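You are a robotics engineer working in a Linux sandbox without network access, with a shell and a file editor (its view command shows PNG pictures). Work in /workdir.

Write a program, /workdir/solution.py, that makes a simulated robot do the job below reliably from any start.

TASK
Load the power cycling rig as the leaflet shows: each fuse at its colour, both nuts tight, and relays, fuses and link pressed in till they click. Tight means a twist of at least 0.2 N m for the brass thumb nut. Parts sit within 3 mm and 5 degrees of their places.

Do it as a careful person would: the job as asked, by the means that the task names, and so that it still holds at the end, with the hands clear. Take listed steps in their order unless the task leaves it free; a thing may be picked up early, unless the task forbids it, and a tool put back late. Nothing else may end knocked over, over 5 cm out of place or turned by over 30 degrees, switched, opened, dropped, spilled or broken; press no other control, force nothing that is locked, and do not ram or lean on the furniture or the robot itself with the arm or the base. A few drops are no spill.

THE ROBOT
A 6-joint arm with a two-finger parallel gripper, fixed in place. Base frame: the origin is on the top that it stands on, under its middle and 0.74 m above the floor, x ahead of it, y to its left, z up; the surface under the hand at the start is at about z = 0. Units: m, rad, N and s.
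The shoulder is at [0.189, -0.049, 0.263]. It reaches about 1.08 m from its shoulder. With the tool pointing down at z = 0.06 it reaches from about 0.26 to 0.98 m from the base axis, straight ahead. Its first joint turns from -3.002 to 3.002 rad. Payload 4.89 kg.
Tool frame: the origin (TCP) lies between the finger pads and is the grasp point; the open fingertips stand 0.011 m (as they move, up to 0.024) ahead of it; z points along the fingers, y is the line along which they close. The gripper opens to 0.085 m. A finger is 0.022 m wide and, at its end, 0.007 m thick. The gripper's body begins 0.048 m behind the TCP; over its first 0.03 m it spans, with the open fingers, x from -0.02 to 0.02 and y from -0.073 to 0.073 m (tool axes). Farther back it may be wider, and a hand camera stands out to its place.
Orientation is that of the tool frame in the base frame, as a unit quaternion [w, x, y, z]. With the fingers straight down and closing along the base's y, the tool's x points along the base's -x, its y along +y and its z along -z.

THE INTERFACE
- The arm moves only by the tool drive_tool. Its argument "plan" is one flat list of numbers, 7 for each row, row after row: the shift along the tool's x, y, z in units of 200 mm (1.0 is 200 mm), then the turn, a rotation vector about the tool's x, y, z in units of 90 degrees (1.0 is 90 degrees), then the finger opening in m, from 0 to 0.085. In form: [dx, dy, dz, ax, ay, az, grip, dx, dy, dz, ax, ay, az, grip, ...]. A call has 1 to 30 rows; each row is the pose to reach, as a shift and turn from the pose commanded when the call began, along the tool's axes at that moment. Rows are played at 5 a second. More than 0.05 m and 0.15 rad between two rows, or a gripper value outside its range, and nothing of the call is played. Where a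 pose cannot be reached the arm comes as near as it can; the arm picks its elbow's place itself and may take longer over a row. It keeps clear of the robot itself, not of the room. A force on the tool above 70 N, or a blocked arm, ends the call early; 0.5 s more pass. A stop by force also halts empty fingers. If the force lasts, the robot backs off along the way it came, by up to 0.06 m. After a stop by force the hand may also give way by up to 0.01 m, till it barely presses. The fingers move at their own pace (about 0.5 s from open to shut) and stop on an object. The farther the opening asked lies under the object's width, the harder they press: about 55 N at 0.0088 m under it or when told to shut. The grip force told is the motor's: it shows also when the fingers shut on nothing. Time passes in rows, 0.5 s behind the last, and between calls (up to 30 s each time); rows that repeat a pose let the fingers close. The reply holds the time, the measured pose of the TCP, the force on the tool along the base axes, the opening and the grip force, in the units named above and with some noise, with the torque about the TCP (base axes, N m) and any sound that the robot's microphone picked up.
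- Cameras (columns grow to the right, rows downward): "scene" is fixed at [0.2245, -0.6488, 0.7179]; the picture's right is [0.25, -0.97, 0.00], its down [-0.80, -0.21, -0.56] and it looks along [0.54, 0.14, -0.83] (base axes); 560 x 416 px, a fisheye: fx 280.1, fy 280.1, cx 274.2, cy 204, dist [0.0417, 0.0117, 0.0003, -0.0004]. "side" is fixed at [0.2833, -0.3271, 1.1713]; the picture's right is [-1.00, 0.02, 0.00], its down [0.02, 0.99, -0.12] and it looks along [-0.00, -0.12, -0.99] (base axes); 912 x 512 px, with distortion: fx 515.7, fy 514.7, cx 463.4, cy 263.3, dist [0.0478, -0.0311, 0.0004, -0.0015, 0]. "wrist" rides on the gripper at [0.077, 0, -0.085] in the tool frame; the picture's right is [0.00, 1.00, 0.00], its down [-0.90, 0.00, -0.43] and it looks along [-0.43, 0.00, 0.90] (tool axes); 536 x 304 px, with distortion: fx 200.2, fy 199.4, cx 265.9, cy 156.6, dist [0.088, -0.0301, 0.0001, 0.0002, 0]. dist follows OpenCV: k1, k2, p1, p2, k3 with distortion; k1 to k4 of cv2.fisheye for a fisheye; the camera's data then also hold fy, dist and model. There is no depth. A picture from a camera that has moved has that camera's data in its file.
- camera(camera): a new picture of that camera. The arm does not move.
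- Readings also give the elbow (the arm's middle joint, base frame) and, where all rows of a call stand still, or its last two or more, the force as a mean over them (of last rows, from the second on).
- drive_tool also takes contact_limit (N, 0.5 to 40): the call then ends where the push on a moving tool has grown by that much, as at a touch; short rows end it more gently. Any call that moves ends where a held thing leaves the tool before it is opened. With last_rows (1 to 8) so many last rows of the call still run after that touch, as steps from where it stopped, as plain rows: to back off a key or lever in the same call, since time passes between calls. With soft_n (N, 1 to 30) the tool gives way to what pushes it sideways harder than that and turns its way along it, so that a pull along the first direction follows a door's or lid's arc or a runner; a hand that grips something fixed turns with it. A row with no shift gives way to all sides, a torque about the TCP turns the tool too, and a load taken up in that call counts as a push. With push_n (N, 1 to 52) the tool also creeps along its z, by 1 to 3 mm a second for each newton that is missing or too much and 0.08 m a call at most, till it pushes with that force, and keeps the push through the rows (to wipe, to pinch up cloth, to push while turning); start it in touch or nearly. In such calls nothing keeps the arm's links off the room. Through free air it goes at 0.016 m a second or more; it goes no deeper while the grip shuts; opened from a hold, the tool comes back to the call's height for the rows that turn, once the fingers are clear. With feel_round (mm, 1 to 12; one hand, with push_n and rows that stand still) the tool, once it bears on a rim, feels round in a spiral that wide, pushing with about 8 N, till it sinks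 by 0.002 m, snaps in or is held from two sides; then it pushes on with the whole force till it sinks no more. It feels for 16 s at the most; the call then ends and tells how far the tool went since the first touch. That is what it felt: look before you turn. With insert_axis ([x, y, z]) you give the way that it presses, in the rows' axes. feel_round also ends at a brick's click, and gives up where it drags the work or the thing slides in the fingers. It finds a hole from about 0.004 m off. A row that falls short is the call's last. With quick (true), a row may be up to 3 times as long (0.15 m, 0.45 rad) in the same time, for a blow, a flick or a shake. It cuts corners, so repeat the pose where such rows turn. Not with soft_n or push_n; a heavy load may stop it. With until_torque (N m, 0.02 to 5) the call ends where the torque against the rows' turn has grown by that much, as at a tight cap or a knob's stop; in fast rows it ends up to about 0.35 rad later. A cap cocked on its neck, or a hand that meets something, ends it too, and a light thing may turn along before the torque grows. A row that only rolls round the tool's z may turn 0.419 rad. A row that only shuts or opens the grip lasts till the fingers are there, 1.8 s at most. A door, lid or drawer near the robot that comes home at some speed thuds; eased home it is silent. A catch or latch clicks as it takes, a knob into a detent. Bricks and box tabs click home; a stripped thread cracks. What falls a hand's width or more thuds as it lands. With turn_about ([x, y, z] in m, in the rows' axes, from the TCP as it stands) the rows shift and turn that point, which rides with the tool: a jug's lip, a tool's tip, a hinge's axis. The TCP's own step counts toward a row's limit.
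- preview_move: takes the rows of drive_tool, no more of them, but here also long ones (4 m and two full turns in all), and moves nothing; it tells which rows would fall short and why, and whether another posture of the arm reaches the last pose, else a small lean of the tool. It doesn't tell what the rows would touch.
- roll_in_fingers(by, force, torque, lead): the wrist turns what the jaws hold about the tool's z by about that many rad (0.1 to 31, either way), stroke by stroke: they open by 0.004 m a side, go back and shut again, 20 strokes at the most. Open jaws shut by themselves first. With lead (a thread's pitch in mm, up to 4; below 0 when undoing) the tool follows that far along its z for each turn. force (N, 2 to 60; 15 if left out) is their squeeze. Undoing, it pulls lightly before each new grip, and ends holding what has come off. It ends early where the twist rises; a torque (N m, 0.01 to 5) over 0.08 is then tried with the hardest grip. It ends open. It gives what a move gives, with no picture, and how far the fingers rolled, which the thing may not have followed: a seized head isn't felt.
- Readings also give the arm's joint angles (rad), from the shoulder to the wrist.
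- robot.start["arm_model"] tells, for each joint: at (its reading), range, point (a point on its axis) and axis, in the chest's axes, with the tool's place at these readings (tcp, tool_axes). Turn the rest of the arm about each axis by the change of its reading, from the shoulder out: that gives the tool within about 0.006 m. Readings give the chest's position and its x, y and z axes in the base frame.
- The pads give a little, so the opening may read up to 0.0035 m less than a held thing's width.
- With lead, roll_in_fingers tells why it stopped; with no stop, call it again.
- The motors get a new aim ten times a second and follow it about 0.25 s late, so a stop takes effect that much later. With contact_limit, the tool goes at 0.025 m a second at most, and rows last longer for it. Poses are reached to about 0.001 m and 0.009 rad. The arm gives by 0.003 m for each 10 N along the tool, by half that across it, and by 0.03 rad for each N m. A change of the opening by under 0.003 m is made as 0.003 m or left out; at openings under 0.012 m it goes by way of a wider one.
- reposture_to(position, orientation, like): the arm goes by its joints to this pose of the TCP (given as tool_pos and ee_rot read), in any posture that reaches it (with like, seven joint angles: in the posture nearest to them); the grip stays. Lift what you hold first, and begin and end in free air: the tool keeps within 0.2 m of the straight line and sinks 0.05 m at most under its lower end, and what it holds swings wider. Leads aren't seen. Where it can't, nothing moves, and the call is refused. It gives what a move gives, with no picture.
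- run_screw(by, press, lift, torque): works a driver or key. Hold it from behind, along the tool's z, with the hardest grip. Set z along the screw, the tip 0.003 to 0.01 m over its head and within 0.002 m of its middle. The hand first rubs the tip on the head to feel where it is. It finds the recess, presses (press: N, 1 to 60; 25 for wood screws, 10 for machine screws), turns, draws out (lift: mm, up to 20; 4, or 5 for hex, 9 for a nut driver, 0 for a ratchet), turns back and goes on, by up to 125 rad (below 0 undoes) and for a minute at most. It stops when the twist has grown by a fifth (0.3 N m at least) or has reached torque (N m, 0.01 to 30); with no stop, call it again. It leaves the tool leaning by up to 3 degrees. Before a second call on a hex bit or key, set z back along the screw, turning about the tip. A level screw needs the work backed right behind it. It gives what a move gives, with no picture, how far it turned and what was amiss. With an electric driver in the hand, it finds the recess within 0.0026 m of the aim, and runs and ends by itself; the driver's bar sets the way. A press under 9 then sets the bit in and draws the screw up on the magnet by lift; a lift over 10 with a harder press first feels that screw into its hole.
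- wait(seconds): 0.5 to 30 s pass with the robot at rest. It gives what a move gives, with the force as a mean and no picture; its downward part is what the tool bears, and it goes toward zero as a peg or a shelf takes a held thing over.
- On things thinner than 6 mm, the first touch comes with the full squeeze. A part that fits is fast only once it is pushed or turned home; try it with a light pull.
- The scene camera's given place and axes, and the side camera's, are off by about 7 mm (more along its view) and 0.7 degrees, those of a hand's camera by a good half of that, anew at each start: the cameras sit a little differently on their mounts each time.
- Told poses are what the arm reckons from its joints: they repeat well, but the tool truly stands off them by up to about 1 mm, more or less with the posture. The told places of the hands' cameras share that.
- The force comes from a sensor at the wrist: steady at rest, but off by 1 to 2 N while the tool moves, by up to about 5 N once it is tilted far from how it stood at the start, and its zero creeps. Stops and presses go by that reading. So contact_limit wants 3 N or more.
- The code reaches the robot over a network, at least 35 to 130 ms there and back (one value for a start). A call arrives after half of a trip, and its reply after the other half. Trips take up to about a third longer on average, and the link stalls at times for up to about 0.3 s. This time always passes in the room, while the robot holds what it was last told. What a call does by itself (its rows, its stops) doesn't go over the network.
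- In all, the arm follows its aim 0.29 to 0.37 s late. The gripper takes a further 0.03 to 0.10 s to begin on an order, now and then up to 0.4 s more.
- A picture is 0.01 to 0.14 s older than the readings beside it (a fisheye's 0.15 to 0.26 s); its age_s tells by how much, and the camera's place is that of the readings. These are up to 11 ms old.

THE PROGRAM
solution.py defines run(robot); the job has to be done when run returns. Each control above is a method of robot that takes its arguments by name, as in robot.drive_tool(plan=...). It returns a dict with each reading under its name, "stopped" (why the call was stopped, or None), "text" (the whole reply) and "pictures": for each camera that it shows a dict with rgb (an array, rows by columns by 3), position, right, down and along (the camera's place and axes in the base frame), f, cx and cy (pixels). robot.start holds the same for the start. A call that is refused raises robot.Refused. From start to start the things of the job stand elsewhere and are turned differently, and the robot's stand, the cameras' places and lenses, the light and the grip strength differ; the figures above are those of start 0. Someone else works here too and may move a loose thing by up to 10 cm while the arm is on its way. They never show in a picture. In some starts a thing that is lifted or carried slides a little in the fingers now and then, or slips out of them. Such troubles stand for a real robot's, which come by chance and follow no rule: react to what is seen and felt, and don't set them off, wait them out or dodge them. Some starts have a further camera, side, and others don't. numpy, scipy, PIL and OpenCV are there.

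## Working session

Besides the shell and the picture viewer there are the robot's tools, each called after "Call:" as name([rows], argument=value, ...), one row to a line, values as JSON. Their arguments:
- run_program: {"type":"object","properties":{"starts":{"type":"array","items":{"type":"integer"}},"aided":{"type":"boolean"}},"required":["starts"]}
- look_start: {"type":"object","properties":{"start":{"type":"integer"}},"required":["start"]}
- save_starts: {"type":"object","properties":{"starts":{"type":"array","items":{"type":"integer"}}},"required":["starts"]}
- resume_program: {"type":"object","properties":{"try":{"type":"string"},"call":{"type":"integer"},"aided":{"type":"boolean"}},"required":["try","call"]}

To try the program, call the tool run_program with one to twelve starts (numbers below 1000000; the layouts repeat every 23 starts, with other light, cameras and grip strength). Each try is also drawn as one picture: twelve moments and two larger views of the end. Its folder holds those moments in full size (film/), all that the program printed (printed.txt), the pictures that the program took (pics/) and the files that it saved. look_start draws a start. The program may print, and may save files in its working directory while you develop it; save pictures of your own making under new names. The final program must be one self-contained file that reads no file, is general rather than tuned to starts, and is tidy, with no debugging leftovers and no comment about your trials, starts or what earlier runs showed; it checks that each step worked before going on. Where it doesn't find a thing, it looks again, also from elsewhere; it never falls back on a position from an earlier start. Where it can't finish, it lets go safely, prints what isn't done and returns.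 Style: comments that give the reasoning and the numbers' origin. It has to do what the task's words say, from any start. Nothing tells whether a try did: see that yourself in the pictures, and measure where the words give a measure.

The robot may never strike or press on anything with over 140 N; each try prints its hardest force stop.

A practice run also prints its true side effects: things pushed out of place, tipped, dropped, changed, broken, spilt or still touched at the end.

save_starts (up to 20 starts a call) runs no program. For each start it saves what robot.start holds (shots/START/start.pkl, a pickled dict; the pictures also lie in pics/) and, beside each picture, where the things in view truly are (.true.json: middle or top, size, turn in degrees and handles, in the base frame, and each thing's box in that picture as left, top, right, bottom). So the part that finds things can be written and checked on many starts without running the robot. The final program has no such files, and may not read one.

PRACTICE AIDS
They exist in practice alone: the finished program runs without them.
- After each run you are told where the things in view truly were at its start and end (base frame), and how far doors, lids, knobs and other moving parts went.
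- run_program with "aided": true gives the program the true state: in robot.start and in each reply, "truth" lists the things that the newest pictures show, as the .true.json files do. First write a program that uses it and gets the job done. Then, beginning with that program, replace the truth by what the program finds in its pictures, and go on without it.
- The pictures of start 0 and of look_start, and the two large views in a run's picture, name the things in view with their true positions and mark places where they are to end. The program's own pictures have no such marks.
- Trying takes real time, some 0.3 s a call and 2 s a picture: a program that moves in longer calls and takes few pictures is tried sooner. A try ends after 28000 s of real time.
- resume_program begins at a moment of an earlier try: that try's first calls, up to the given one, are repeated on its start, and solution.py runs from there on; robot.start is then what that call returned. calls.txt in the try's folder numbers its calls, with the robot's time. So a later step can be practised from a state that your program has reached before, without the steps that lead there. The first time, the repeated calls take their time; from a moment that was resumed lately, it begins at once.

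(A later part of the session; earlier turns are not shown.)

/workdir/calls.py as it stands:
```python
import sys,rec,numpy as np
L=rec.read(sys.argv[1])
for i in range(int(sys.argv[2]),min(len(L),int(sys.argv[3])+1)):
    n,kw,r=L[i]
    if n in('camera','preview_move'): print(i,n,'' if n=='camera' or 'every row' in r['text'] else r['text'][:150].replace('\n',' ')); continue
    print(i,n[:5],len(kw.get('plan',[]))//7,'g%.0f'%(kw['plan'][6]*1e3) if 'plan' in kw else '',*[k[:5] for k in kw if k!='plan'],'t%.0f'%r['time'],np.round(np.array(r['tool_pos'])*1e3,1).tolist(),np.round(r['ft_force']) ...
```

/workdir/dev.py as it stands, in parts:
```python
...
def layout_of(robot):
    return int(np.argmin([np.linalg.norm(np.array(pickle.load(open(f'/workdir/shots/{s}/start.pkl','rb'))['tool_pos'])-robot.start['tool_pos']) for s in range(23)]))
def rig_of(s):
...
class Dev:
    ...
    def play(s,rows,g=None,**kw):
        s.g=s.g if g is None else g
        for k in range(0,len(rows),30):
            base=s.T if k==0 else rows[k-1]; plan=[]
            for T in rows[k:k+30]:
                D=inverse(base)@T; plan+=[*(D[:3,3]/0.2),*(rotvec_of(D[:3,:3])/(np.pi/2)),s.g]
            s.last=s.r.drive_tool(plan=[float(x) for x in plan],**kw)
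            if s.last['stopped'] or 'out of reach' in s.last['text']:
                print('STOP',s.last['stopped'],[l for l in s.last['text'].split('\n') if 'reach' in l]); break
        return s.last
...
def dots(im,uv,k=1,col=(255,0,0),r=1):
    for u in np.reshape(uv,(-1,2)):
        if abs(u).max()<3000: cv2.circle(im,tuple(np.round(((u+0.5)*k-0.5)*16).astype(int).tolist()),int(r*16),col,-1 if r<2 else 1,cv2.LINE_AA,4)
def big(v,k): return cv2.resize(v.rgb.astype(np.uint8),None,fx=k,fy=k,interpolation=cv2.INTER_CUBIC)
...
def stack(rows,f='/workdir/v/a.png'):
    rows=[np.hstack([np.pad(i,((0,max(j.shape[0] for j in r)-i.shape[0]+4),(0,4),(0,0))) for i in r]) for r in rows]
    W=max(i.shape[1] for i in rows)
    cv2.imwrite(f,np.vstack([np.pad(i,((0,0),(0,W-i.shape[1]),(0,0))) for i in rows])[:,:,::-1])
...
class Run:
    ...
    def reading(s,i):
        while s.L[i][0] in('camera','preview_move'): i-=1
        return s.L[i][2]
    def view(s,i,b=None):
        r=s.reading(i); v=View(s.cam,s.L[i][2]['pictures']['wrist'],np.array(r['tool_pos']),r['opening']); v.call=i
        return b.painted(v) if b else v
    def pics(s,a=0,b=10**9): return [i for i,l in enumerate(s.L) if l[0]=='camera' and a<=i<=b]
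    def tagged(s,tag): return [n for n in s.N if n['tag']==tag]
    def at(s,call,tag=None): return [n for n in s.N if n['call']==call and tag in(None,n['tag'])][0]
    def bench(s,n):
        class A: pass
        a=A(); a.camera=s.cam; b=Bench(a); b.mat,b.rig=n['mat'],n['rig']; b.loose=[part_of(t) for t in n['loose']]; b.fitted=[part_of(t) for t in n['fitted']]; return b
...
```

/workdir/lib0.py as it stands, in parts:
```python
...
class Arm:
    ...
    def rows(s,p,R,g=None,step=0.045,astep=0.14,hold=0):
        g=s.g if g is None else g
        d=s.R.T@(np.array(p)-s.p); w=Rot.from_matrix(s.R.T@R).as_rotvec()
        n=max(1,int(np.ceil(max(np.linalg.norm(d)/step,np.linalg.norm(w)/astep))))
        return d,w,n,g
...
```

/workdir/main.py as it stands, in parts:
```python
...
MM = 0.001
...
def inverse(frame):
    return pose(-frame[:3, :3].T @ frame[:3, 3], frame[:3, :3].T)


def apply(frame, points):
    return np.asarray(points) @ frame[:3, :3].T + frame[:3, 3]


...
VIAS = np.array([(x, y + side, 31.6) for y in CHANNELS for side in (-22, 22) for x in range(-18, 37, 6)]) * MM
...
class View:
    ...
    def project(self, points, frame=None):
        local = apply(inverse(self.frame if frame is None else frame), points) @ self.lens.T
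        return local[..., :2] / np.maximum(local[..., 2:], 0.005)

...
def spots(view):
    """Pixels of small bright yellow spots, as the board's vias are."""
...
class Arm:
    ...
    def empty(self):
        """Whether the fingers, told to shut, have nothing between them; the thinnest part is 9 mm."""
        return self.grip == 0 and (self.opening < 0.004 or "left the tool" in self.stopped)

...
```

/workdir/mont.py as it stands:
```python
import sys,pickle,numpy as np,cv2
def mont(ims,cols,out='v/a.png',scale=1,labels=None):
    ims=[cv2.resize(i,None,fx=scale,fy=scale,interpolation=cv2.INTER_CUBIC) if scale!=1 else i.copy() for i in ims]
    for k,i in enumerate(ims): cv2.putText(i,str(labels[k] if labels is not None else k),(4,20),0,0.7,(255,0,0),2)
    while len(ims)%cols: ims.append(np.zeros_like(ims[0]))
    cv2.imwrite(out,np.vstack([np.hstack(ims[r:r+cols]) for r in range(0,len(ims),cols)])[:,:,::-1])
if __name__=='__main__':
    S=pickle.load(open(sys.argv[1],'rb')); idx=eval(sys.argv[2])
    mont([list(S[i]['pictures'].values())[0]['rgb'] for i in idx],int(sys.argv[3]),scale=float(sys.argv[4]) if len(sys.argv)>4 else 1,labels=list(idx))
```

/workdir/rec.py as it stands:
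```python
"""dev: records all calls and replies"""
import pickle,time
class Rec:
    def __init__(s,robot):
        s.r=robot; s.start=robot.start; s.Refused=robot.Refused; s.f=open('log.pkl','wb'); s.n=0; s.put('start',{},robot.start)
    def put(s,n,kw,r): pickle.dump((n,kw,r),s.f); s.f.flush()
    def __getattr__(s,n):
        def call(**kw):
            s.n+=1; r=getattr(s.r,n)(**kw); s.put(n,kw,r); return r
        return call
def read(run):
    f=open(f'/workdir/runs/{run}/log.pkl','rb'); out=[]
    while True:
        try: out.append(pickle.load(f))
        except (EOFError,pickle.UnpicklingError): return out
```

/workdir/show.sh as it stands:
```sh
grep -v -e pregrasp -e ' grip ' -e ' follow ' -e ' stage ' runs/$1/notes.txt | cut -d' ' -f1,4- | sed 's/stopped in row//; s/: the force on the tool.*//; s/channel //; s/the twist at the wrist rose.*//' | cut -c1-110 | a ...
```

View /workdir/v/a.png

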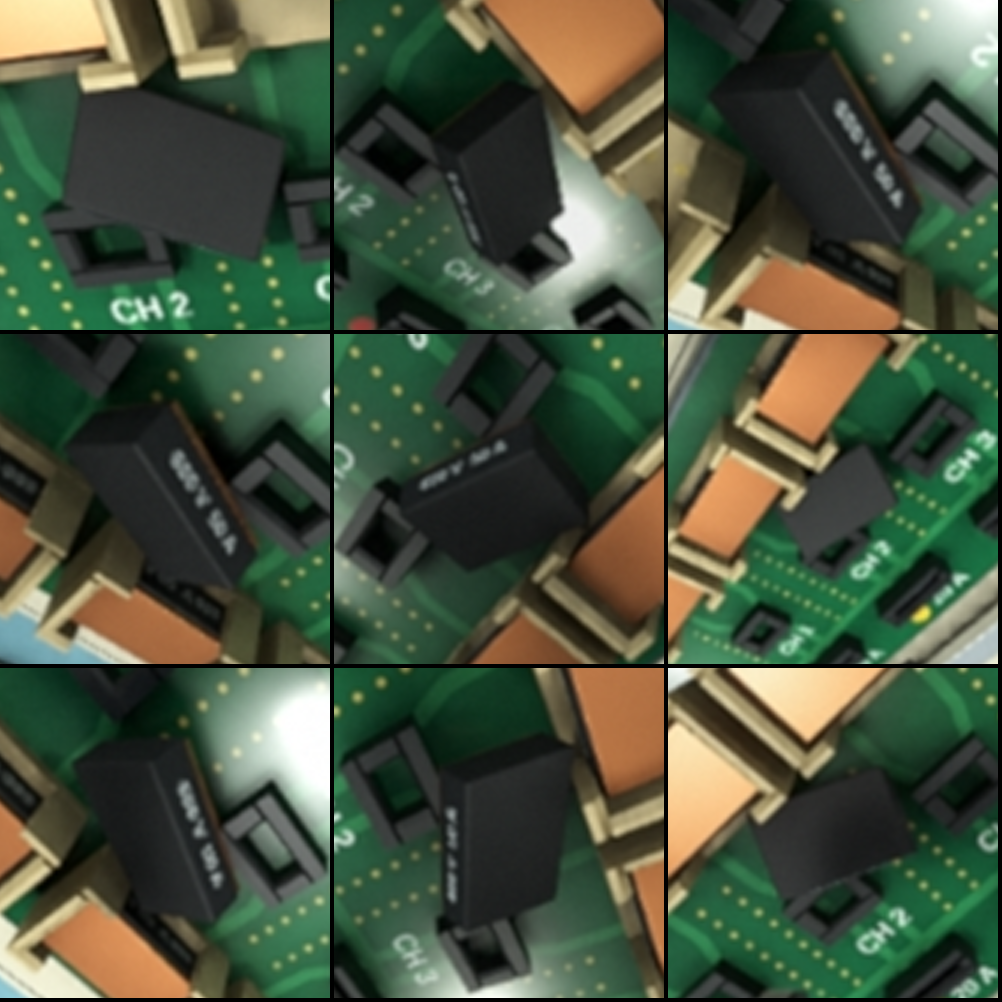

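```bash
cd /workdir; bash show.sh 022_start57 160 800 | cut -c1-260; echo ======; bash show.sh 022_start58 160 620 | cut -c1-330
```

```text
 | 160 pressed 0.308 
171 inspect 1's module 1.08 [0.2 -0.8 -0.1] 0.828
171 inspect 2's module 1.14 [-0.1 0.4 0.2] 0.573
171 inspect 3's module 1.07 [-0.2 -0.3 0.2] 0.421
171 inspect 4's module 1.05 [-0.3 0.4 0.3] 2.27
181 close heat sink 0.96 [87.2 -292.1 18.5] 0.699 | 189 move 1's heat sink 25.2 0.699 0 | 192 hover 0.738 [-0.0 -0.1 2.8] [-0.1 -1.0 0.0] | 198 pressed -2.77 
209 close heat sink 0.969 [17.8 -274.7 18.8] 0.253 | 218 move 2's heat sink 25.4 0.253 0 | 219 DROP 7 13 [198.9 -518.0 166.7]
220 TROUBLE there is no part in the fingers 
277 survey 15 5
286 inspect 1's heat sink 0.922 [0.2 -0.1 -0.3] 0.741
295 close heat sink 0.917 [26.4 -14.6 50.3] 71.3 | 303 move None 18.4 18.5 55
317 close heat sink 0.902 [53.0 -339.3 18.2] 1.68 | 325 move 2's heat sink 25.1 1.68 0 | 328 hover 0.748 [-0.0 -0.1 2.6] [-0.2 -0.0 0.2] | 334 pressed -2.82 
346 close heat sink 0.949 [100.7 -194.4 18.3] 1.46 | 354 move 3's heat sink 25.1 1.46 0 | 357 hover 0.732 [-0.0 -0.2 2.2] [-0.2 -1.1 0.1] | 363 pressed -2.23 
375 close heat sink 0.929 [10.8 -203.3 18.5] 1.03 | 383 move 4's heat sink 25.3 4.07 5 | 384 DROP 8 13 [199.2 -407.0 123.0]
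385 TROUBLE there is no part in the fingers 
433 survey 12 7
444 inspect 1's heat sink 0.918 [0.6 2.2 -0.4] 0.392
444 inspect 2's heat sink 1.01 [-0.0 0.0 -0.3] 0.559
444 inspect 3's heat sink 0.888 [0.4 -0.1 -0.1] 0.671
453 inspect 1's heat sink 0.985 [0.0 2.8 0.6] 1.39
453 TROUBLE 1's heat sink isn't in its place 
509 survey 12 6
519 inspect 2's heat sink 1.03 [0.3 2.3 -0.1] 0.186
519 inspect 3's heat sink 0.791 [-0.0 -0.1 -0.0] 0.638
529 inspect 2's heat sink 1.01 [0.2 -0.0 -0.1] 0.918
529 TROUBLE no part was found for 1's heat sink 
575 survey 12 6
584 inspect 2's heat sink 1.01 [0.3 -2.9 -0.5] 0.365
584 inspect 3's heat sink 0.789 [0.3 -0.2 -0.6] 0.908
593 inspect 2's heat sink 1.07 [0.3 2.1 -0.7] 0.0767
593 TROUBLE no part was found for 1's heat sink 
648 survey 12 6
657 inspect 2's heat sink 0.971 [0.4 0.2 -0.6] 1.11
657 inspect 3's heat sink 0.913 [0.4 0.1 -0.4] 4.97
657 TROUBLE no part was found for 1's heat sink 
703 survey 12 6
712 inspect 2's heat sink 0.967 [0.2 -2.3 -0.6] 0.927
712 inspect 3's heat sink 0.806 [0.3 0.1 -0.4] 0.416
721 inspect 2's heat sink 1.05 [0.5 2.3 0.1] 0.258
721 TROUBLE 2's heat sink isn't in its place 
776 survey 14 5
786 inspect 3's heat sink 1.06 [0.1 0.4 -0.8] 1.97
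795 close heat sink 0.837 [-45.0 -82.5 57.7] 1.81
======
 | 161 move None 20 6.85 20
175 close module 1.01 [-66.0 -315.5 14.9] 0.893 | 183 move 4's module 19.8 14.8 15 | 186 hover 0.684 [0.3 -0.0 0.2] [0.0 1.9 -0.0] | 192 pressed 0.96 
203 inspect 1's module 1.06 [0.2 -0.1 -0.2] 1.5
203 inspect 2's module 1.11 [0.3 -0.0 -0.2] 3
203 inspect 3's module 1.11 [0.5 -0.7 0.0] 0.882
203 inspect 4's module 1.05 [0.2 -0.1 -0.0] 2.08
212 close heat sink 1.13 [70.0 -177.9 19.0] 0.284 | 220 move 1's heat sink 25.4 0.284 0 | 221 DROP 8 18 [247.6 -612.4 123.1]
222 TROUBLE there is no part in the fingers 
279 survey 16 4
288 close heat sink 1.06 [15.1 -131.6 42.2] 1.05 | 297 move 1's heat sink 25.1 4.98 5 | 298 DROP 8 12 [199.4 -572.0 138.1]
299 TROUBLE there is no part in the fingers 
347 survey 15 4
356 close heat sink 1.17 [203.0 -344.1 16.5] 15.6 | 365 move 1's heat sink 25.2 11.8 15 | 368 hover 0.769 [-0.2 0.1 -0.1] [-0.1 -0.5 0.1] | 391 pressed 22.1  | 393 hover 0.788 [-0.1 0.1 -0.0] [0.0 -0.4 -0.0] | 416 pressed 22.1  | 418 hover 0.758 [0.0 -0.0 0.0] [-0.0 0.0 -0.1] | 441 pressed 22  | 443 hover 0.766 [0.1 0.0 0.0] [0.
492 TROUBLE 1's heat sink doesn't go in 
553 survey 15 4
562 close heat sink 1.15 [10.3 -269.1 19.1] 0.15 | 571 move 1's heat sink 23.8 4.88 5 | 574 hover 0.737 [0.1 0.0 0.1] [0.2 0.8 -0.2] | 597 pressed 22.4  | 599 hover 0.74 [-0.1 0.0 -0.0] [0.1 0.4 -0.1]
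```

```bash
cd /workdir; export OMP_NUM_THREADS=1 OPENBLAS_NUM_THREADS=1; cat > t43.py <<'E'
# real slip-outs: where and when
from dev import *
import glob
for d in sorted(glob.glob('runs/01[6-9]_*')+glob.glob('runs/02*_*')):
    name=os.path.basename(d)
    try: R=Run(name)
    except Exception as e: continue
    drops={n['call']+1 for n in R.tagged('DROP')}; out=[]
    grips=[i for i,(n,kw,r) in enumerate(R.L) if n=='drive_tool' and kw['plan'][6]==0 and R.reading(i-1)['opening']>r['opening']+0.003 and r['opening']>0.005]
    for i,(n,kw,r) in enumerate(R.L):
        if n=='drive_tool' and 'left the tool' in (r.get('stopped') or '') and i not in drops:
            g=max(k for k in grips if k<i); N=[n for n in R.N if n['call']<=i][-1]
            out.append('   call %d grip#%d t+%.1f from %s at %s w%.0f %s %s'%(i,grips.index(g),r['time']-R.L[g][2]['time'],(apply(inverse(N['rig']),R.L[g][2]['tool_pos'])/MM).round(),(apply(inverse(N['rig']),r['tool_pos'])/MM).round(),R.L[g][2]['opening']*1000,r['stopped'][:20],r.get('heard')))
    print(name,len(grips),'grips'); 
    for o in out: print(o)
E
python3 t43.py
```

```text
016_start0 11 grips
   call 163 grip#3 t+3.7 from [ 209. -152.   33.] at [118. -68.  97.] w26 stopped in row 5: th None
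017_start38 3 grips
   call 118 grip#2 t+4.0 from [ 46. 207.  37.] at [31. 26. 95.] w23 stopped in row 10: t None
017_start39 13 grips
017_start40 4 grips
017_start41 8 grips
017_start42 21 grips
017_start43 23 grips
019_start39 0 grips
020_start39 0 grips
021_start44 21 grips
021_start45 23 grips
   call 69 grip#0 t+1.5 from [  -7. -193.   37.] at [  -7. -193.   82.] w26 stopped in row 4: th None
   call 791 grip#19 t+1.6 from [ 30. 266.  39.] at [ 30. 266.  84.] w23 stopped in row 4: th None
021_start46 13 grips
021_start47 10 grips
021_start48 14 grips
022_start49 21 grips
022_start50 24 grips
022_start52 30 grips
   call 566 grip#14 t+1.2 from [ 77. 348.  44.] at [ 77. 348.  89.] w23 stopped in row 4: th None
   call 651 grip#15 t+3.8 from [ 45. 292.  36.] at [ 25. 258.  78.] w23 stopped in row 8: th None
   call 1170 grip#27 t+15.6 from [ 32. 207.  36.] at [ 38. 187. 106.] w34 stopped in row 5: th None
022_start53 19 grips
022_start54 6 grips
022_start55 9 grips
022_start56 39 grips
022_start57 11 grips
022_start58 14 grips
```

```bash
cd /workdir; bash show.sh 022_start53 330 | cut -c1-300; echo =====; bash show.sh 022_start56 | grep -e TROUBLE -e DROP -e survey | cut -c1-200
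```

```text
 | 335 pressed 11.3  | 337 hover 0.595 [-0.2 0.0 -0.2] [0.0 1.4 -0.0] | 344 pressed 24.5  | 346 hover 0.632 [-0.0 0.1 -0.1] [0.0 1.1 -0.1] | 355 pressed 13.2  | 357 hover 0.633 [-0.2 -0.0 1.5] [-0.0 0.8 0.0] | 363 pressed 11.9  | 365 hover 0.6 [-0.1 -0.1 1.5] [-0.0 1.6 0.0] | 371 pressed 23.3 
372 TROUBLE the clamp bar doesn't go in 
432 survey 12 8
441 inspect 1's heat sink 1.02 [0.4 -0.6 -0.6] 0.915
441 inspect 2's heat sink 1.02 [-0.3 -0.2 -0.5] 0.831
441 inspect 3's heat sink 1.01 [-0.5 -0.6 -0.1] 0.825
441 inspect 4's heat sink 0.976 [-0.5 -0.1 0.2] 0.641
451 close clamp bar 0.907 [38.7 -196.0 12.6] 0.258 | 459 move the clamp bar 15.2 15 15 | 462 hover 0.636 [-1.4 0.1 -1.6] [0.0 1.4 -0.0] | 477 pressed 1.37 
488 inspect the clamp bar 0.935 [0.4 0.1 -1.2] 0.86
498 close nut 0.984 [166.6 120.0 15.0] 1.2 | 506 move nut 1 18.3 1.2 0 | 509 hover 0.556 [-0.2 0.2 -0.2] [-0.0 0.4 0.0] | 516 pressed 0.159 
528 close nut 0.842 [155.8 -54.7 14.9] 2.53 | 536 move nut 2 16.2 2.53 0 | 539 hover 0.448 [0.1 0.0 0.1] [0.0 -0.2 0.0] | 545 pressed -0.663 
557 inspect nut 1 0.954 [0.2 -0.6 -1.2] 1.03
557 inspect nut 2 0.932 [-0.6 -0.2 -0.3] 3.84 | 563 rolled 12 False 91.4 [-0.3 0.1 0.7]   | 565 rolled 12 False 89.5 [0.2 -0.3 -0.9]   | 567 rolled 0.611 False 89.4 [0.1 -0.6 0.4]   | 575 rolled 12 False 92.3 [-0.0 -0.4 -0.5]   | 577 rolled 12 False 90.4 [0.4 0.0 0.1]   | 579 rolled 12 False 88.5 [1
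611 inspect nut 1 1.04 [-0.2 -0.5 -6.9] 0.632
611 inspect nut 2 0.983 [-0.1 -0.1 -6.3] 1.25
620 close relay 0.814 [97.9 234.3 26.0] 0.656 | 629 move 1's relay 24.8 5.12 5 | 633 hover 0.654 [-0.0 0.0 -0.0] [0.0 1.3 -0.0] | 641 pressed -0.304 snap
654 close relay 0.758 [19.3 370.0 16.4] 89 | 662 move 2's relay 15.5 44 45 | 665 hover 0.585 [-0.3 -0.0 -0.2] [-0.0 -1.0 -0.0] | 673 pressed 0.67 snap
684 close relay 0.866 [126.4 280.4 16.0] 88.4 | 692 move None 19.6 11.6 10
706 close relay 0.918 [158.7 120.2 16.1] 89.4 | 714 move 3's relay 18.8 24.4 65 | 717 hover 0.56 [0.7 0.0 0.5] [0.0 -0.9 -0.0] | 726 pressed -0.271 snap
738 close relay 0.849 [35.3 196.9 16.0] 89.9 | 746 move None 19.2 5.12 5
760 close relay 0.882 [158.9 120.4 15.6] 89.5 | 768 move 4's relay 18.7 29.5 60 | 771 hover 0.514 [-0.8 -0.0 -0.5] [-0.0 0.2 0.0] | 780 pressed -0.33 snap
791 inspect 1's relay 0.811 [-0.1 0.4 -0.6] 1.73
791 inspect 2's relay 0.868 [-0.2 -0.4 -0.3] 2.92
791 inspect 3's relay 0.974 [-0.5 0.0 0.3] 1.46
791 inspect 4's relay 0.852 [-0.3 -0.3 -0.1] 0.924
800 close green fuse 1.08 [154.5 234.5 25.7] 0.154 | 808 move 4's green fuse 24.7 5.1 5
814 TROUBLE the rig isn't where it was 
814 TROUBLE the green fuse can't be put down 
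814 TROUBLE the green fuse can't be put down 
814 TROUBLE the green fuse can't be put down 
814 TROUBLE the green fuse can't be put down 
814 TROUBLE the green fuse can't be put down 
814 TROUBLE the green fuse can't be put down 
814 TROUBLE the green fuse can't be put down 
814 TROUBLE the green fuse can't be put down 
814 TROUBLE the green fuse can't be put down 
814 TROUBLE the green fuse can't be put down 
814 TROUBLE the green fuse can't be put down 
=====
50 survey 20 0
88 close module 1.09 [-8.7 -360.7 13.7] 0.368 | 97 move 2's module 21.6 5.33 5 | 98 DROP 16 17 [148.7 -569.7 109.4]
99 TROUBLE there is no part in the fingers 
156 survey 19 1
343 close module 0.779 [-50.0 -194.6 20.0] 87.9 | 351 move None 20 12.9 15 | 352 DROP 5 7 [144.3 -735.9 66.3]
353 TROUBLE there is no part in the fingers 
401 survey 17 3
442 close module 0.961 [-49.8 -194.6 14.3] 1.64 | 450 move 4's module 21.8 3.67 5 | 451 DROP 11 13 [148.8 -453.5 108.3]
452 TROUBLE there is no part in the fingers 
506 survey 17 3
586 close heat sink 0.924 [78.8 -259.7 19.0] 1.03 | 594 move 3's heat sink 25.3 4.29 5 | 595 DROP 6 13 [184.3 -595.3 115.6]
596 TROUBLE there is no part in the fingers 
644 survey 14 6
1147 TROUBLE 3's relay isn't in its place 
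1202 survey 7 13
1370 close orange fuse 0.977 [138.1 316.1 12.6] 90.1 | 1378 move None 11.7 5.19 5 | 1379 DROP 8 12 [216.1 -338.6 99.0]
1380 TROUBLE there is no part in the fingers 
1428 survey 3 17
1581 close link 0.902 [159.5 -155.8 15.2] 89.6 | 1590 move the link 10.6 34.6 55 | 1594 DROP 2 3 [225.1 -426.0 154.8]
1595 TROUBLE there is no part in the fingers 
1651 survey 1 19
```

```bash
cd /workdir; export OMP_NUM_THREADS=1 OPENBLAS_NUM_THREADS=1; bash show.sh 022_start53 305 345 | cut -c1-400; sed -n '/^3[2-7][0-9] /p' runs/022_start53/notes.txt | cut -d' ' -f1,4- | cut -c1-100 | head -40; cat > t44.py <<'E'
from dev import *
import main; main.note=lambda *a,**k:None
R=Run('022_start53'); n=R.at(808,'move'); B=R.bench(n); rows=[]
for c in R.pics(809,814):
    v=R.view(c); f=spots(v); im=big(v,2); dots(im,f,2,(255,0,0),r=3); dots(im,v.project(apply(B.rig,VIAS)),2,(0,255,255),r=0.8); rows.append([im]); print(c,len(f))
stack(rows)
E
python3 t44.py
```

```text
313 close clamp bar 1.08 [118.8 -0.4 20.1] 1.26 | 321 move the clamp bar 16.7 10.2 10 | 324 hover 0.524 [-1.3 0.1 -1.5] [0.0 1.3 0.0] | 335 pressed 11.3  | 337 hover 0.595 [-0.2 0.0 -0.2] [0.0 1.4 -0.0] | 344 pressed 24.5 
320 grip 0.018 0.018 [0.1 0.2 1.1]
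321 move the clamp bar 16.7 10.2 10
324 follow [0.1 -0.0 0.0]
324 hover 0.524 [-1.3 0.1 -1.5] [0.0 1.3 0.0]
327 stage [0.5 -0.2 23.7] [-0.5 0.1 4.6]  [0.7 -0.2 3.7 -3.5 -0.9 4.8]
328 stage [-0.7 -0.8 19.8] [-0.4 -3.2 0.8]  [0.6 -0.2 3.8 -5.4 -1.4 5.2]
329 stage [-0.8 -1.0 17.0] [-1.1 -1.2 0.7]  [0.7 -0.3 3.9 -6.4 -1.7 5.3]
330 stage [-0.5 -0.9 13.9] [-1.0 -2.3 0.8]  [0.8 -0.3 3.8 -7.5 -1.5 5.3]
331 stage [-1.0 -0.8 11.6] [-0.6 -2.3 2.4]  [0.7 -0.1 3.8 -12.7 -2.1 6.7]
332 stage [-0.9 -0.9 11.5] [-0.2 2.4 10.6]  [0.4 -0.9 3.8 -17.1 0.5 4.7]
333 stage [-0.9 -1.1 11.4] [-0.1 0.7 15.6]  [0.4 -1.1 3.6 -13.5 1.0 2.7]
334 stage [-1.1 -1.1 11.3] [1.0 -2.8 15.0]  [0.1 -0.7 3.5 -7.3 -1.1 0.6]
335 pressed 11.3 
337 follow [-0.1 0.2 0.0]
337 hover 0.595 [-0.2 0.0 -0.2] [0.0 1.4 -0.0]
340 stage [0.2 -0.1 24.8] [0.3 -0.5 2.2]  [0.1 0.0 3.3 -1.9 1.8 2.0]
341 stage [0.1 0.0 24.5] [0.4 1.5 10.0]  [0.1 -0.3 3.1 -5.0 0.5 2.8]
342 stage [0.1 0.0 24.5] [2.3 0.9 12.9]  [-0.4 -0.5 3.6 -8.2 -0.6 3.9]
343 stage [0.3 -0.1 24.5] [-1.6 2.9 16.7]  [0.0 -1.0 3.3 -8.8 2.4 4.4]
344 pressed 24.5 
346 follow [0.1 -0.0 0.0]
346 hover 0.632 [-0.0 0.1 -0.1] [0.0 1.1 -0.1]
349 stage [-0.2 -0.6 16.9] [2.5 -2.2 0.3]  [-0.1 0.0 3.0 0.4 0.1 0.1]
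350 stage [-0.1 -0.5 15.4] [2.0 -2.3 0.7]  [-0.2 0.1 3.2 1.1 0.4 0.2]
351 stage [0.2 -0.3 13.3] [-0.1 -1.4 1.0]  [-0.1 0.2 3.3 3.2 1.3 0.5]
352 stage [0.0 -0.3 13.3] [2.2 1.6 7.9]  [-0.5 -0.1 3.6 7.2 -2.0 0.9]
353 stage [0.2 -0.2 13.2] [0.2 2.9 16.3]  [-0.5 -0.5 3.4 5.5 -0.6 1.5]
354 stage [0.3 -0.2 13.2] [-2.2 1.4 15.9]  [-0.2 -0.6 3.3 3.4 2.9 2.1]
355 pressed 13.2 
357 follow [0.0 -0.3 0.0]
357 hover 0.633 [-0.2 -0.0 1.5] [-0.0 0.8 0.0]
360 stage [-0.4 -0.1 12.0] [-0.5 2.2 7.8]  [-0.2 -0.6 3.0 2.6 -0.1 1.0]
361 stage [-0.2 -0.1 11.9] [-2.6 1.3 14.2]  [0.3 -0.9 3.1 1.9 2.4 1.0]
362 stage [-0.3 0.0 11.9] [-1.2 -1.1 13.5]  [0.5 -0.7 3.4 0.4 2.6 1.0]
363 pressed 11.9 
365 follow [0.1 0.1 0.0]
365 hover 0.6 [-0.1 -0.1 1.5] [-0.0 1.6 0.0]
368 stage [0.6 0.1 23.4] [-0.7 0.2 4.6]  [0.8 0.0 3.7 2.7 -0.2 1.9]
369 stage [0.4 0.1 23.3] [1.2 3.9 14.2]  [0.5 -0.6 3.3 3.2 -2.8 2.8]
370 stage [0.6 0.1 23.3] [1.6 -0.3 13.6]  [0.4 -0.6 3.6 1.7 -1.4 4.5]
811 39
814 49
```

View /workdir/v/a.png

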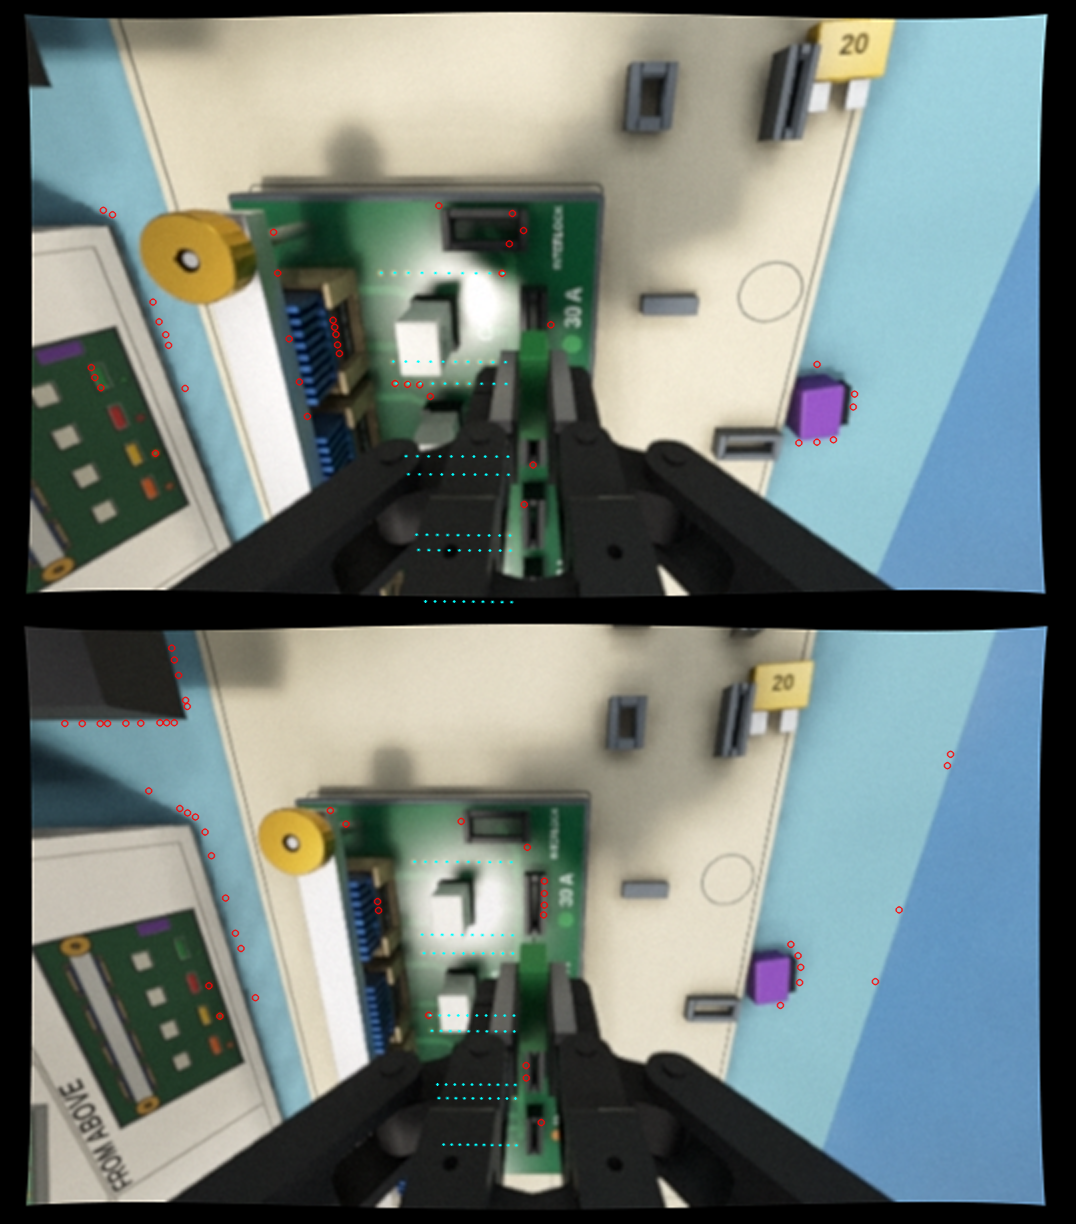

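```bash
cd /workdir; for r in runs/021_* runs/022_*; do echo -n "$(basename $r | cut -c10-): "; grep -e ' move ' -e ' pressed ' -e ' hover ' $r/notes.txt | awk '$4=="move"{name=$5" "$6" "$7" "$8; n=0} $4=="pressed"{n++; if(n>1|| $5>1.5 || $5<-2) printf "[%s %s try%d %s%s] ",$1,substr(name,1,18),n,$5,$6}' | cut -c1-420; echo; done; grep -h -A4 'move the clamp' runs/02[12]*/notes.txt | grep -e hover -e move | cut -d' ' -f4- | paste - - 
```

```text
44: 
45: [962 channel 2's yellow try1 102.1] [971 channel 2's yellow try2 0.268snap] 

46: 
47: [262 channel 1's orange try1 88.8] [287 channel 1's orange try2 3.97] [297 channel 1's orange try3 0.259snap] 

48: [373 channel 3's red fu try1 -5.59snap] 

49: [232 channel 2's heat s try1 -2.36] [260 channel 3's heat s try1 -2.42] [288 channel 4's heat s try1 -3.06] [635 channel 2's yellow try1 3.32] [660 channel 2's yellow try2 3.63] [670 channel 2's yellow try3 0.617snap] [798 channel 4's green  try1 3.67] [807 channel 4's green  try2 1.96snap] 

50: [236 channel 2's heat s try1 -3.06] [770 channel 4's relay  try1 -2.81snap] 

52: [834 channel 4's green  try1 -2.57snap] [881 channel 1's orange try1 3.44] [892 channel 1's orange try2 0.459snap] [1014 channel 2's yellow try1 4.77] [1023 channel 2's yellow try2 0.92snap] 

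53: [200 channel 1's heat s try1 -2.62] [335 the clamp bar 16.7 try1 11.3] [344 the clamp bar 16.7 try2 24.5] [355 the clamp bar 16.7 try3 13.2] [363 the clamp bar 16.7 try4 11.9] [371 the clamp bar 16.7 try5 23.3] 

54: 
55: 
56: [575 channel 2's heat s try1 -3.91] [681 channel 3's heat s try1 -3] [709 channel 4's heat s try1 -3.28] [756 the clamp bar 16.2 try1 2.13] [960 channel 2's relay  try1 6.93] [974 channel 2's relay  try2 7.14] [985 channel 2's relay  try3 0.432snap] [1046 channel 3's relay  try1 -3.19] [1103 channel 4's relay  try1 6.61] [1116 channel 4's relay  try2 7.01] [1127 channel 4's relay  try3 -0.132snap] [1264 channel 4's r

57: [198 channel 1's heat s try1 -2.77] [334 channel 2's heat s try1 -2.82] [363 channel 3's heat s try1 -2.23] [1099 channel 1's heat s try1 -2.15] 

58: [391 channel 1's heat s try1 22.1] [416 channel 1's heat s try2 22.1] [441 channel 1's heat s try3 22] [466 channel 1's heat s try4 21.7] [491 channel 1's heat s try5 21.6] [597 channel 1's heat s try1 22.4] [622 channel 1's heat s try2 22.3] [647 channel 1's heat s try3 22] [672 channel 1's heat s try4 22.1] [697 channel 1's heat s try5 21.9] [793 channel 1's heat s try1 21.2] [818 channel 1's heat s try2 21.5] [843

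move the clamp bar 16.7 10.1 10	hover 0.696 [-0.3 0.1 -0.3] [0.0 -0.3 -0.1]
move the clamp bar 16.7 10.1 10	hover 0.743 [-1.2 -0.3 -1.4] [-0.0 1.4 0.0]
move the clamp bar 16.7 9.95 10	hover 0.655 [-0.5 -0.0 -0.6] [-0.0 1.7 0.0]
move the clamp bar 16.7 9.91 10	hover 0.65 [-0.7 0.0 -0.8] [-0.0 1.2 0.0]
move the clamp bar 16.7 10 10	hover 0.683 [-0.5 0.1 -0.6] [0.0 0.5 -0.1]
move the clamp bar 16.7 10.2 10	hover 0.524 [-1.3 0.1 -1.5] [0.0 1.3 0.0]
move the clamp bar 15.2 15 15	hover 0.636 [-1.4 0.1 -1.6] [0.0 1.4 -0.0]
move the clamp bar 16.7 10 10	move the clamp bar 16.2 10.3 10
hover 0.554 [-1.4 -0.0 -1.6] [-0.0 1.0 0.0]	
```

```bash
cd /workdir; f(){ awk -v a=$2 -v b=$3 '$1>=a && $1<=b' runs/$1/notes.txt | cut -d' ' -f1,4- | sed 's/  \[.*//; s/\] snap \[.*/] snap/' | cut -c1-90 | awk '{if($2=="stage"){printf " ~%s %s %s/%s %s %s %s",$3,$4,$5,$6,$7,$8,$9} else printf "\n%s",$0}'; }; f 022_start56 945 990; f 022_start56 1030 1050;  f 022_start56 1245 1345
```

```text
945 move channel 2's relay 17 25.4 65
948 follow [0.1 0.1 0.0]
948 hover 0.648 [1.1 0.1 0.8] [0.0 7.0 0.0] ~[-0.0 0.4 6.9]/[-3.1 3.8 7.9]  ~[-0.1 0.4 7.0]/[-0.2 3.0 15.3]  ~[-0.2 0.4 7.0]/[0.4 -0.2 20.0]  ~[-0.1 0.6 7.0]/[-2.2 0.4 28.7]  ~[-0.2 0.4 7.0]/[1.0 -1.2 35.8]  ~[-0.3 0.4 7.0]/[-0.1 2.1 44.8]  ~[-0.1 0.4 6.9]/[2.2 -1.7 51.7]  ~[-0.0 0.4 6.8]/[-2.3 -0.7 57.9]  ~[-0.3 0.5 6.9]/[1.0 -0.8 55.0] 
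960 pressed 6.93 
962 follow [0.4 0.1 0.0]
962 hover 0.636 [0.1 0.0 0.1] [0.0 0.4 -0.0] ~[0.0 -0.2 7.0]/[-3.5 0.3 7.0]  ~[-0.3 -0.2 7.2]/[-1.7 4.6 15.4]  ~[-0.6 -0.1 7.3]/[0.3 0.6 20.6]  ~[-0.2 -0.1 7.1]/[1.3 -2.9 26.7]  ~[-0.5 -0.2 7.2]/[1.1 -0.8 35.3]  ~[-0.1 -0.1 7.0]/[0.8 1.4 44.0]  ~[-0.4 -0.1 7.1]/[-1.0 0.2 52.0]  ~[-0.3 -0.1 7.1]/[1.0 0.3 56.9]  ~[-0.3 -0.1 7.1]/[0.9 0.2 57.0] 
974 pressed 7.14 
976 follow [-0.1 -0.2 0.0]
976 hover 0.647 [-0.1 -0.0 -0.1] [-0.0 -0.4 0.0] ~[-0.1 -0.1 7.0]/[-1.7 2.8 7.2]  ~[0.2 0.0 6.9]/[-0.7 0.4 14.4]  ~[-1.5 0.2 4.9]/[-2.9 -0.4 15.1]  ~[-1.9 0.3 3.9]/[-3.2 0.0 22.1]  ~[-1.8 0.4 3.2]/[2.2 1.1 25.7]  ~[-1.5 0.8 0.4]/[0.8 -0.6 26.3] snap
985 pressed 0.432 snap
1031 follow [-0.5 -0.4 0.0]
1031 hover 0.666 [1.2 0.0 0.9] [-0.0 6.1 -0.0] ~[0.1 -0.2 5.4]/[0.4 0.8 6.7]  ~[0.2 -0.2 5.4]/[-0.7 0.5 15.2]  ~[-0.2 0.1 5.5]/[1.0 1.3 21.7]  ~[0.3 0.2 5.4]/[1.3 0.8 30.2]  ~[0.4 0.1 5.4]/[-1.3 0.7 38.7]  ~[0.2 1.7 3.6]/[0.8 3.1 41.1]  ~[0.5 4.4 0.4]/[-0.6 8.0 42.2]  ~[0.3 7.4 -1.6]/[1.2 6.4 41.8]  ~[0.3 7.4 -1.7]/[-0.2 3.9 48.4]  ~[0.3 7.1 -2.2]/[-0.3 -0.9 51.8]  ~[0.5 7.4 -2.9]/[2.3 -2.2 54.1]  ~[0.5 7.4 -3.2]/[-0.2 -0.6 55.2] 
1046 pressed -3.19 
1246 pregrasp 0.87 0.609
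1249 grip 0.023 0.0231 [-0.3 0.8 0.2]
1250 move channel 4's relay 25.5 3.59 10
1254 follow [0.0 5.5 0.0]
1254 hover 0.712 [-0.6 -0.0 3.2] [-0.0 7.5 0.0] ~[-0.3 -0.2 4.3]/[-4.9 -0.6 5.5]  ~[-0.8 -0.4 3.8]/[-1.4 1.1 10.3]  ~[-1.0 -0.5 3.5]/[0.7 -0.6 15.8]  ~[-0.7 -0.3 2.1]/[3.0 -0.6 20.0]  ~[-0.5 -0.6 1.3]/[3.6 0.1 24.5]  ~[-0.3 -0.9 1.1]/[1.9 1.2 30.9]  ~[-0.9 -0.4 -2.1]/[-0.4 -1.6 31.2] snap
1264 pressed -2.08 snap
1275 follow [0.0 -0.1 0.0]
1275 inspect channel 3's relay 0.832 [-0.2 0.4 0.3] 4.09
1275 inspect channel 4's relay 0.898 [0.0 0.3 -0.3] 1.15
1284 close green fuse 1.05 [157.4 228.1 25.4] 0.763
1288 pregrasp 1.05 0.827
1291 grip 0.009 0.0088 [0.1 -0.0 0.6]
1292 move channel 4's green fuse 24.7 4.78 5
1295 follow [-0.4 0.0 0.0]
1295 hover 0.428 [0.1 -0.1 0.1] [0.0 -0.1 -0.0] ~[0.2 -0.6 1.9]/[-2.2 -1.8 -4.1]  ~[0.2 -0.5 1.9]/[-2.3 -2.9 -7.0]  ~[0.3 -0.5 1.9]/[-2.3 -2.9 -7.0]  ~[0.3 -0.5 1.9]/[-2.3 -2.8 -7.0]  ~[0.3 -0.5 1.9]/[-2.2 -2.8 -6.9]  ~[0.3 -0.5 1.9]/[-2.2 -2.8 -6.9]  ~[0.3 -0.5 2.0]/[-2.2 -2.7 -6.8]  ~[0.3 -0.5 2.0]/[-2.2 -2.7 -6.8]  ~[0.3 -0.5 2.0]/[-2.2 -2.6 -6.7]  ~[0.3 -0.4 2.0]/[-2.2 -2.6 -6.7]  ~[0.3 -0.4 2.0]/[-2.2 -2.6 -6.6]  ~[0.3 -0.4 2.0]/[-2.2 -2.5 -6.6]  ~[0.3 -0.4 2.0]/[-2.2 -2.5 -6.5]  ~[0.3 -0.4 2.0]/[-2.1 -2.5 -6.5]  ~[0.3 -0.4 2.0]/[-2.2 -2.4 -6.5]  ~[0.3 -0.4 2.1]/[-2.2 -2.4 -6.4]  ~[0.3 -0.4 2.1]/[-2.2 -2.3 -6.4]  ~[0.3 -0.4 2.1]/[-2.2 -2.3 -6.3]  ~[0.3 -0.4 2.1]/[-2.1 -2.3 -6.3]  ~[0.3 -0.4 2.1]/[-2.2 -2.2 -6.2] 
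1318 pressed 2.14 
1320 follow [0.0 -0.0 0.0]
1320 hover 0.421 [-0.0 -0.0 -0.0] [0.0 0.1 -0.0] ~[-0.3 -0.1 8.0]/[-3.8 -1.0 3.9]  ~[-0.9 -0.6 5.3]/[-2.0 -0.1 3.5]  ~[-0.8 -0.4 4.1]/[-2.8 0.0 7.3]  ~[-1.2 -0.3 1.1]/[0.8 0.0 9.4]  ~[-1.0 -0.4 -0.7]/[2.7 -2.8 9.5] snap
1328 pressed -0.733 snap
1339 close yellow fuse 1.04 [186.1 138.1 11.8] 90.7
1343 pregrasp 1.04 1.08
```

```bash
cd /workdir; export OMP_NUM_THREADS=1 OPENBLAS_NUM_THREADS=1; python3 calls.py 022_start56 1293 1301 | cut -c1-220; python3 calls.py 022_start56 1318 1325 | cut -c1-220; cat t22.py t25.py; grep -H hover runs/02[12]*/notes.txt | tr -d '[]' | awk '($10>3.5||$10<-3.5){print substr($1,6,12),substr($1,index($1,":")+1),$5,$6,$7,$8,$10}'
```

```text
1293 preview_move 
1294 drive 8 g0 quick t1990 [245.0, -449.4, 108.5] [-1, 0, 0] w8.8 61  
1295 camera 
1296 drive 2 g0 t1991 [244.9, -449.2, 91.6] [0, 0, 0] w8.8 61  
1297 drive 2 g0 conta t1993 [244.4, -449.6, 75.4] [-1, -2, -8] w8.8 61 stopped in row 2: the force on the tool changed by as much as was aske 
1298 drive 3 g0 t1994 [244.5, -449.5, 75.5] [-2, -2, -4] w8.8 61  
1299 drive 3 g0 t1995 [244.5, -449.4, 75.5] [-2, -3, -7] w8.8 61  
1300 drive 3 g0 t1997 [244.6, -449.4, 75.5] [-2, -3, -7] w8.8 60  
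1301 drive 3 g0 t1998 [244.6, -449.4, 75.5] [-2, -3, -7] w8.8 60  
1318 drive 2 g0 t2019 [244.5, -449.3, 75.9] [-1, -1, -9] w8.8 61  
1319 drive 3 g0 t2020 [244.7, -449.1, 112.0] [-1, 0, 0] w8.8 60  
1320 camera 
1321 drive 3 g0 t2022 [245.0, -447.2, 90.9] [0, 0, 0] w8.8 61  
1322 drive 2 g0 conta t2023 [244.5, -447.7, 81.9] [-1, 0, 0] w8.8 61 stopped in row 2: the force on the tool changed by as much as was aske 
1323 drive 3 g0 t2024 [245.0, -448.0, 81.5] [-4, -1, 4] w8.8 61  
1324 drive 3 g0 t2026 [244.4, -448.5, 78.8] [-2, 0, 4] w8.8 61  
1325 drive 3 g0 t2027 [244.5, -448.3, 77.6] [-3, 0, 7] w8.8 60  
# held-fit pictures: RUN:call ...   red = before, green = fitted
from dev import *
row=[]; RR={}
for a in sys.argv[1:]:
    r,c=a.split(':'); R=RR.setdefault(r,None) or Run(r); RR[r]=R; n=R.at(int(c),'hover'); old,new=part_of(n['keep'][0]),part_of(n['keep'][1]); v=R.view(n['keep'][3][1])
    row.append([crop(v,None,4,40,frame=v.tool@old.frame),crop(v,old,4,40,frame=v.tool@old.frame),crop(v,new,4,40,at=(v.tool@old.frame)[:3,3],frame=v.tool@new.frame,col=(0,255,0))])
stack([[r[k] for r in row] for k in range(3)])
# held fits against the felt seat: error = where the part was when seated (by the fit) minus its place
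from dev import *
import copy
def cases(r):
    R=Run(r); h=None
    for n in R.N:
        if n['tag']=='hover': h=n
        if n['tag']=='stage': st=n
        if n['tag']=='pressed' and (n['args'][1] or abs(n['args'][0])<2.5):
            yield r,h,R.view(h['keep'][3][1]),tool_of(R.reading(st['call'])),h['rig']@h['keep'][2]
def run(variants,runs):
    E=[]
    for r in runs:
        for r,h,v,tool,goal in cases(r):
            old=part_of(h['keep'][0]); e=[]; m=[]
            for f in variants:
                p=f(old,copy.copy(v)); e.append(((tool@p.frame)-goal)[:3,3]/MM); m.append(p.merit)
            E.append(e)
            if max(np.abs(np.array(e)-e[0]).max(),0)>0.7: print(r[-2:],h['call'],old.kind.name,*[x.round(1) for x in e],np.round(m,2))
    E=np.array(E); print(len(E),'rms',np.sqrt((E**2).mean(0)).round(2).tolist())
def nomask(p,v): v.free=v.inside; return held_part(p,v)
if __name__=='__main__': run([held_part,lambda p,v:p],sys.argv[1:])
021_start45/ 870 0.708 0.7 -0.0 0.5 5.1
021_start48/ 490 0.839 -0.3 0.0 -0.2 -8.0
022_start52/ 71 0.77 -0.2 0.0 2.6 4.0
022_start56/ 948 0.648 1.1 0.1 0.8 7.0
022_start56/ 1031 0.666 1.2 0.0 0.9 6.1
022_start56/ 1092 0.642 0.8 0.1 0.6 7.3
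022_start56/ 1254 0.712 -0.6 -0.0 3.2 7.5
022_start57/ 1093 0.648 -0.2 -0.0 -0.1 -4.8
```

```bash
cd /workdir; export OMP_NUM_THREADS=1 OPENBLAS_NUM_THREADS=1; python3 t22.py 021_start45:870 021_start48:490 022_start56:948 022_start56:1254 022_start57:192
```

```text
(no output)
```

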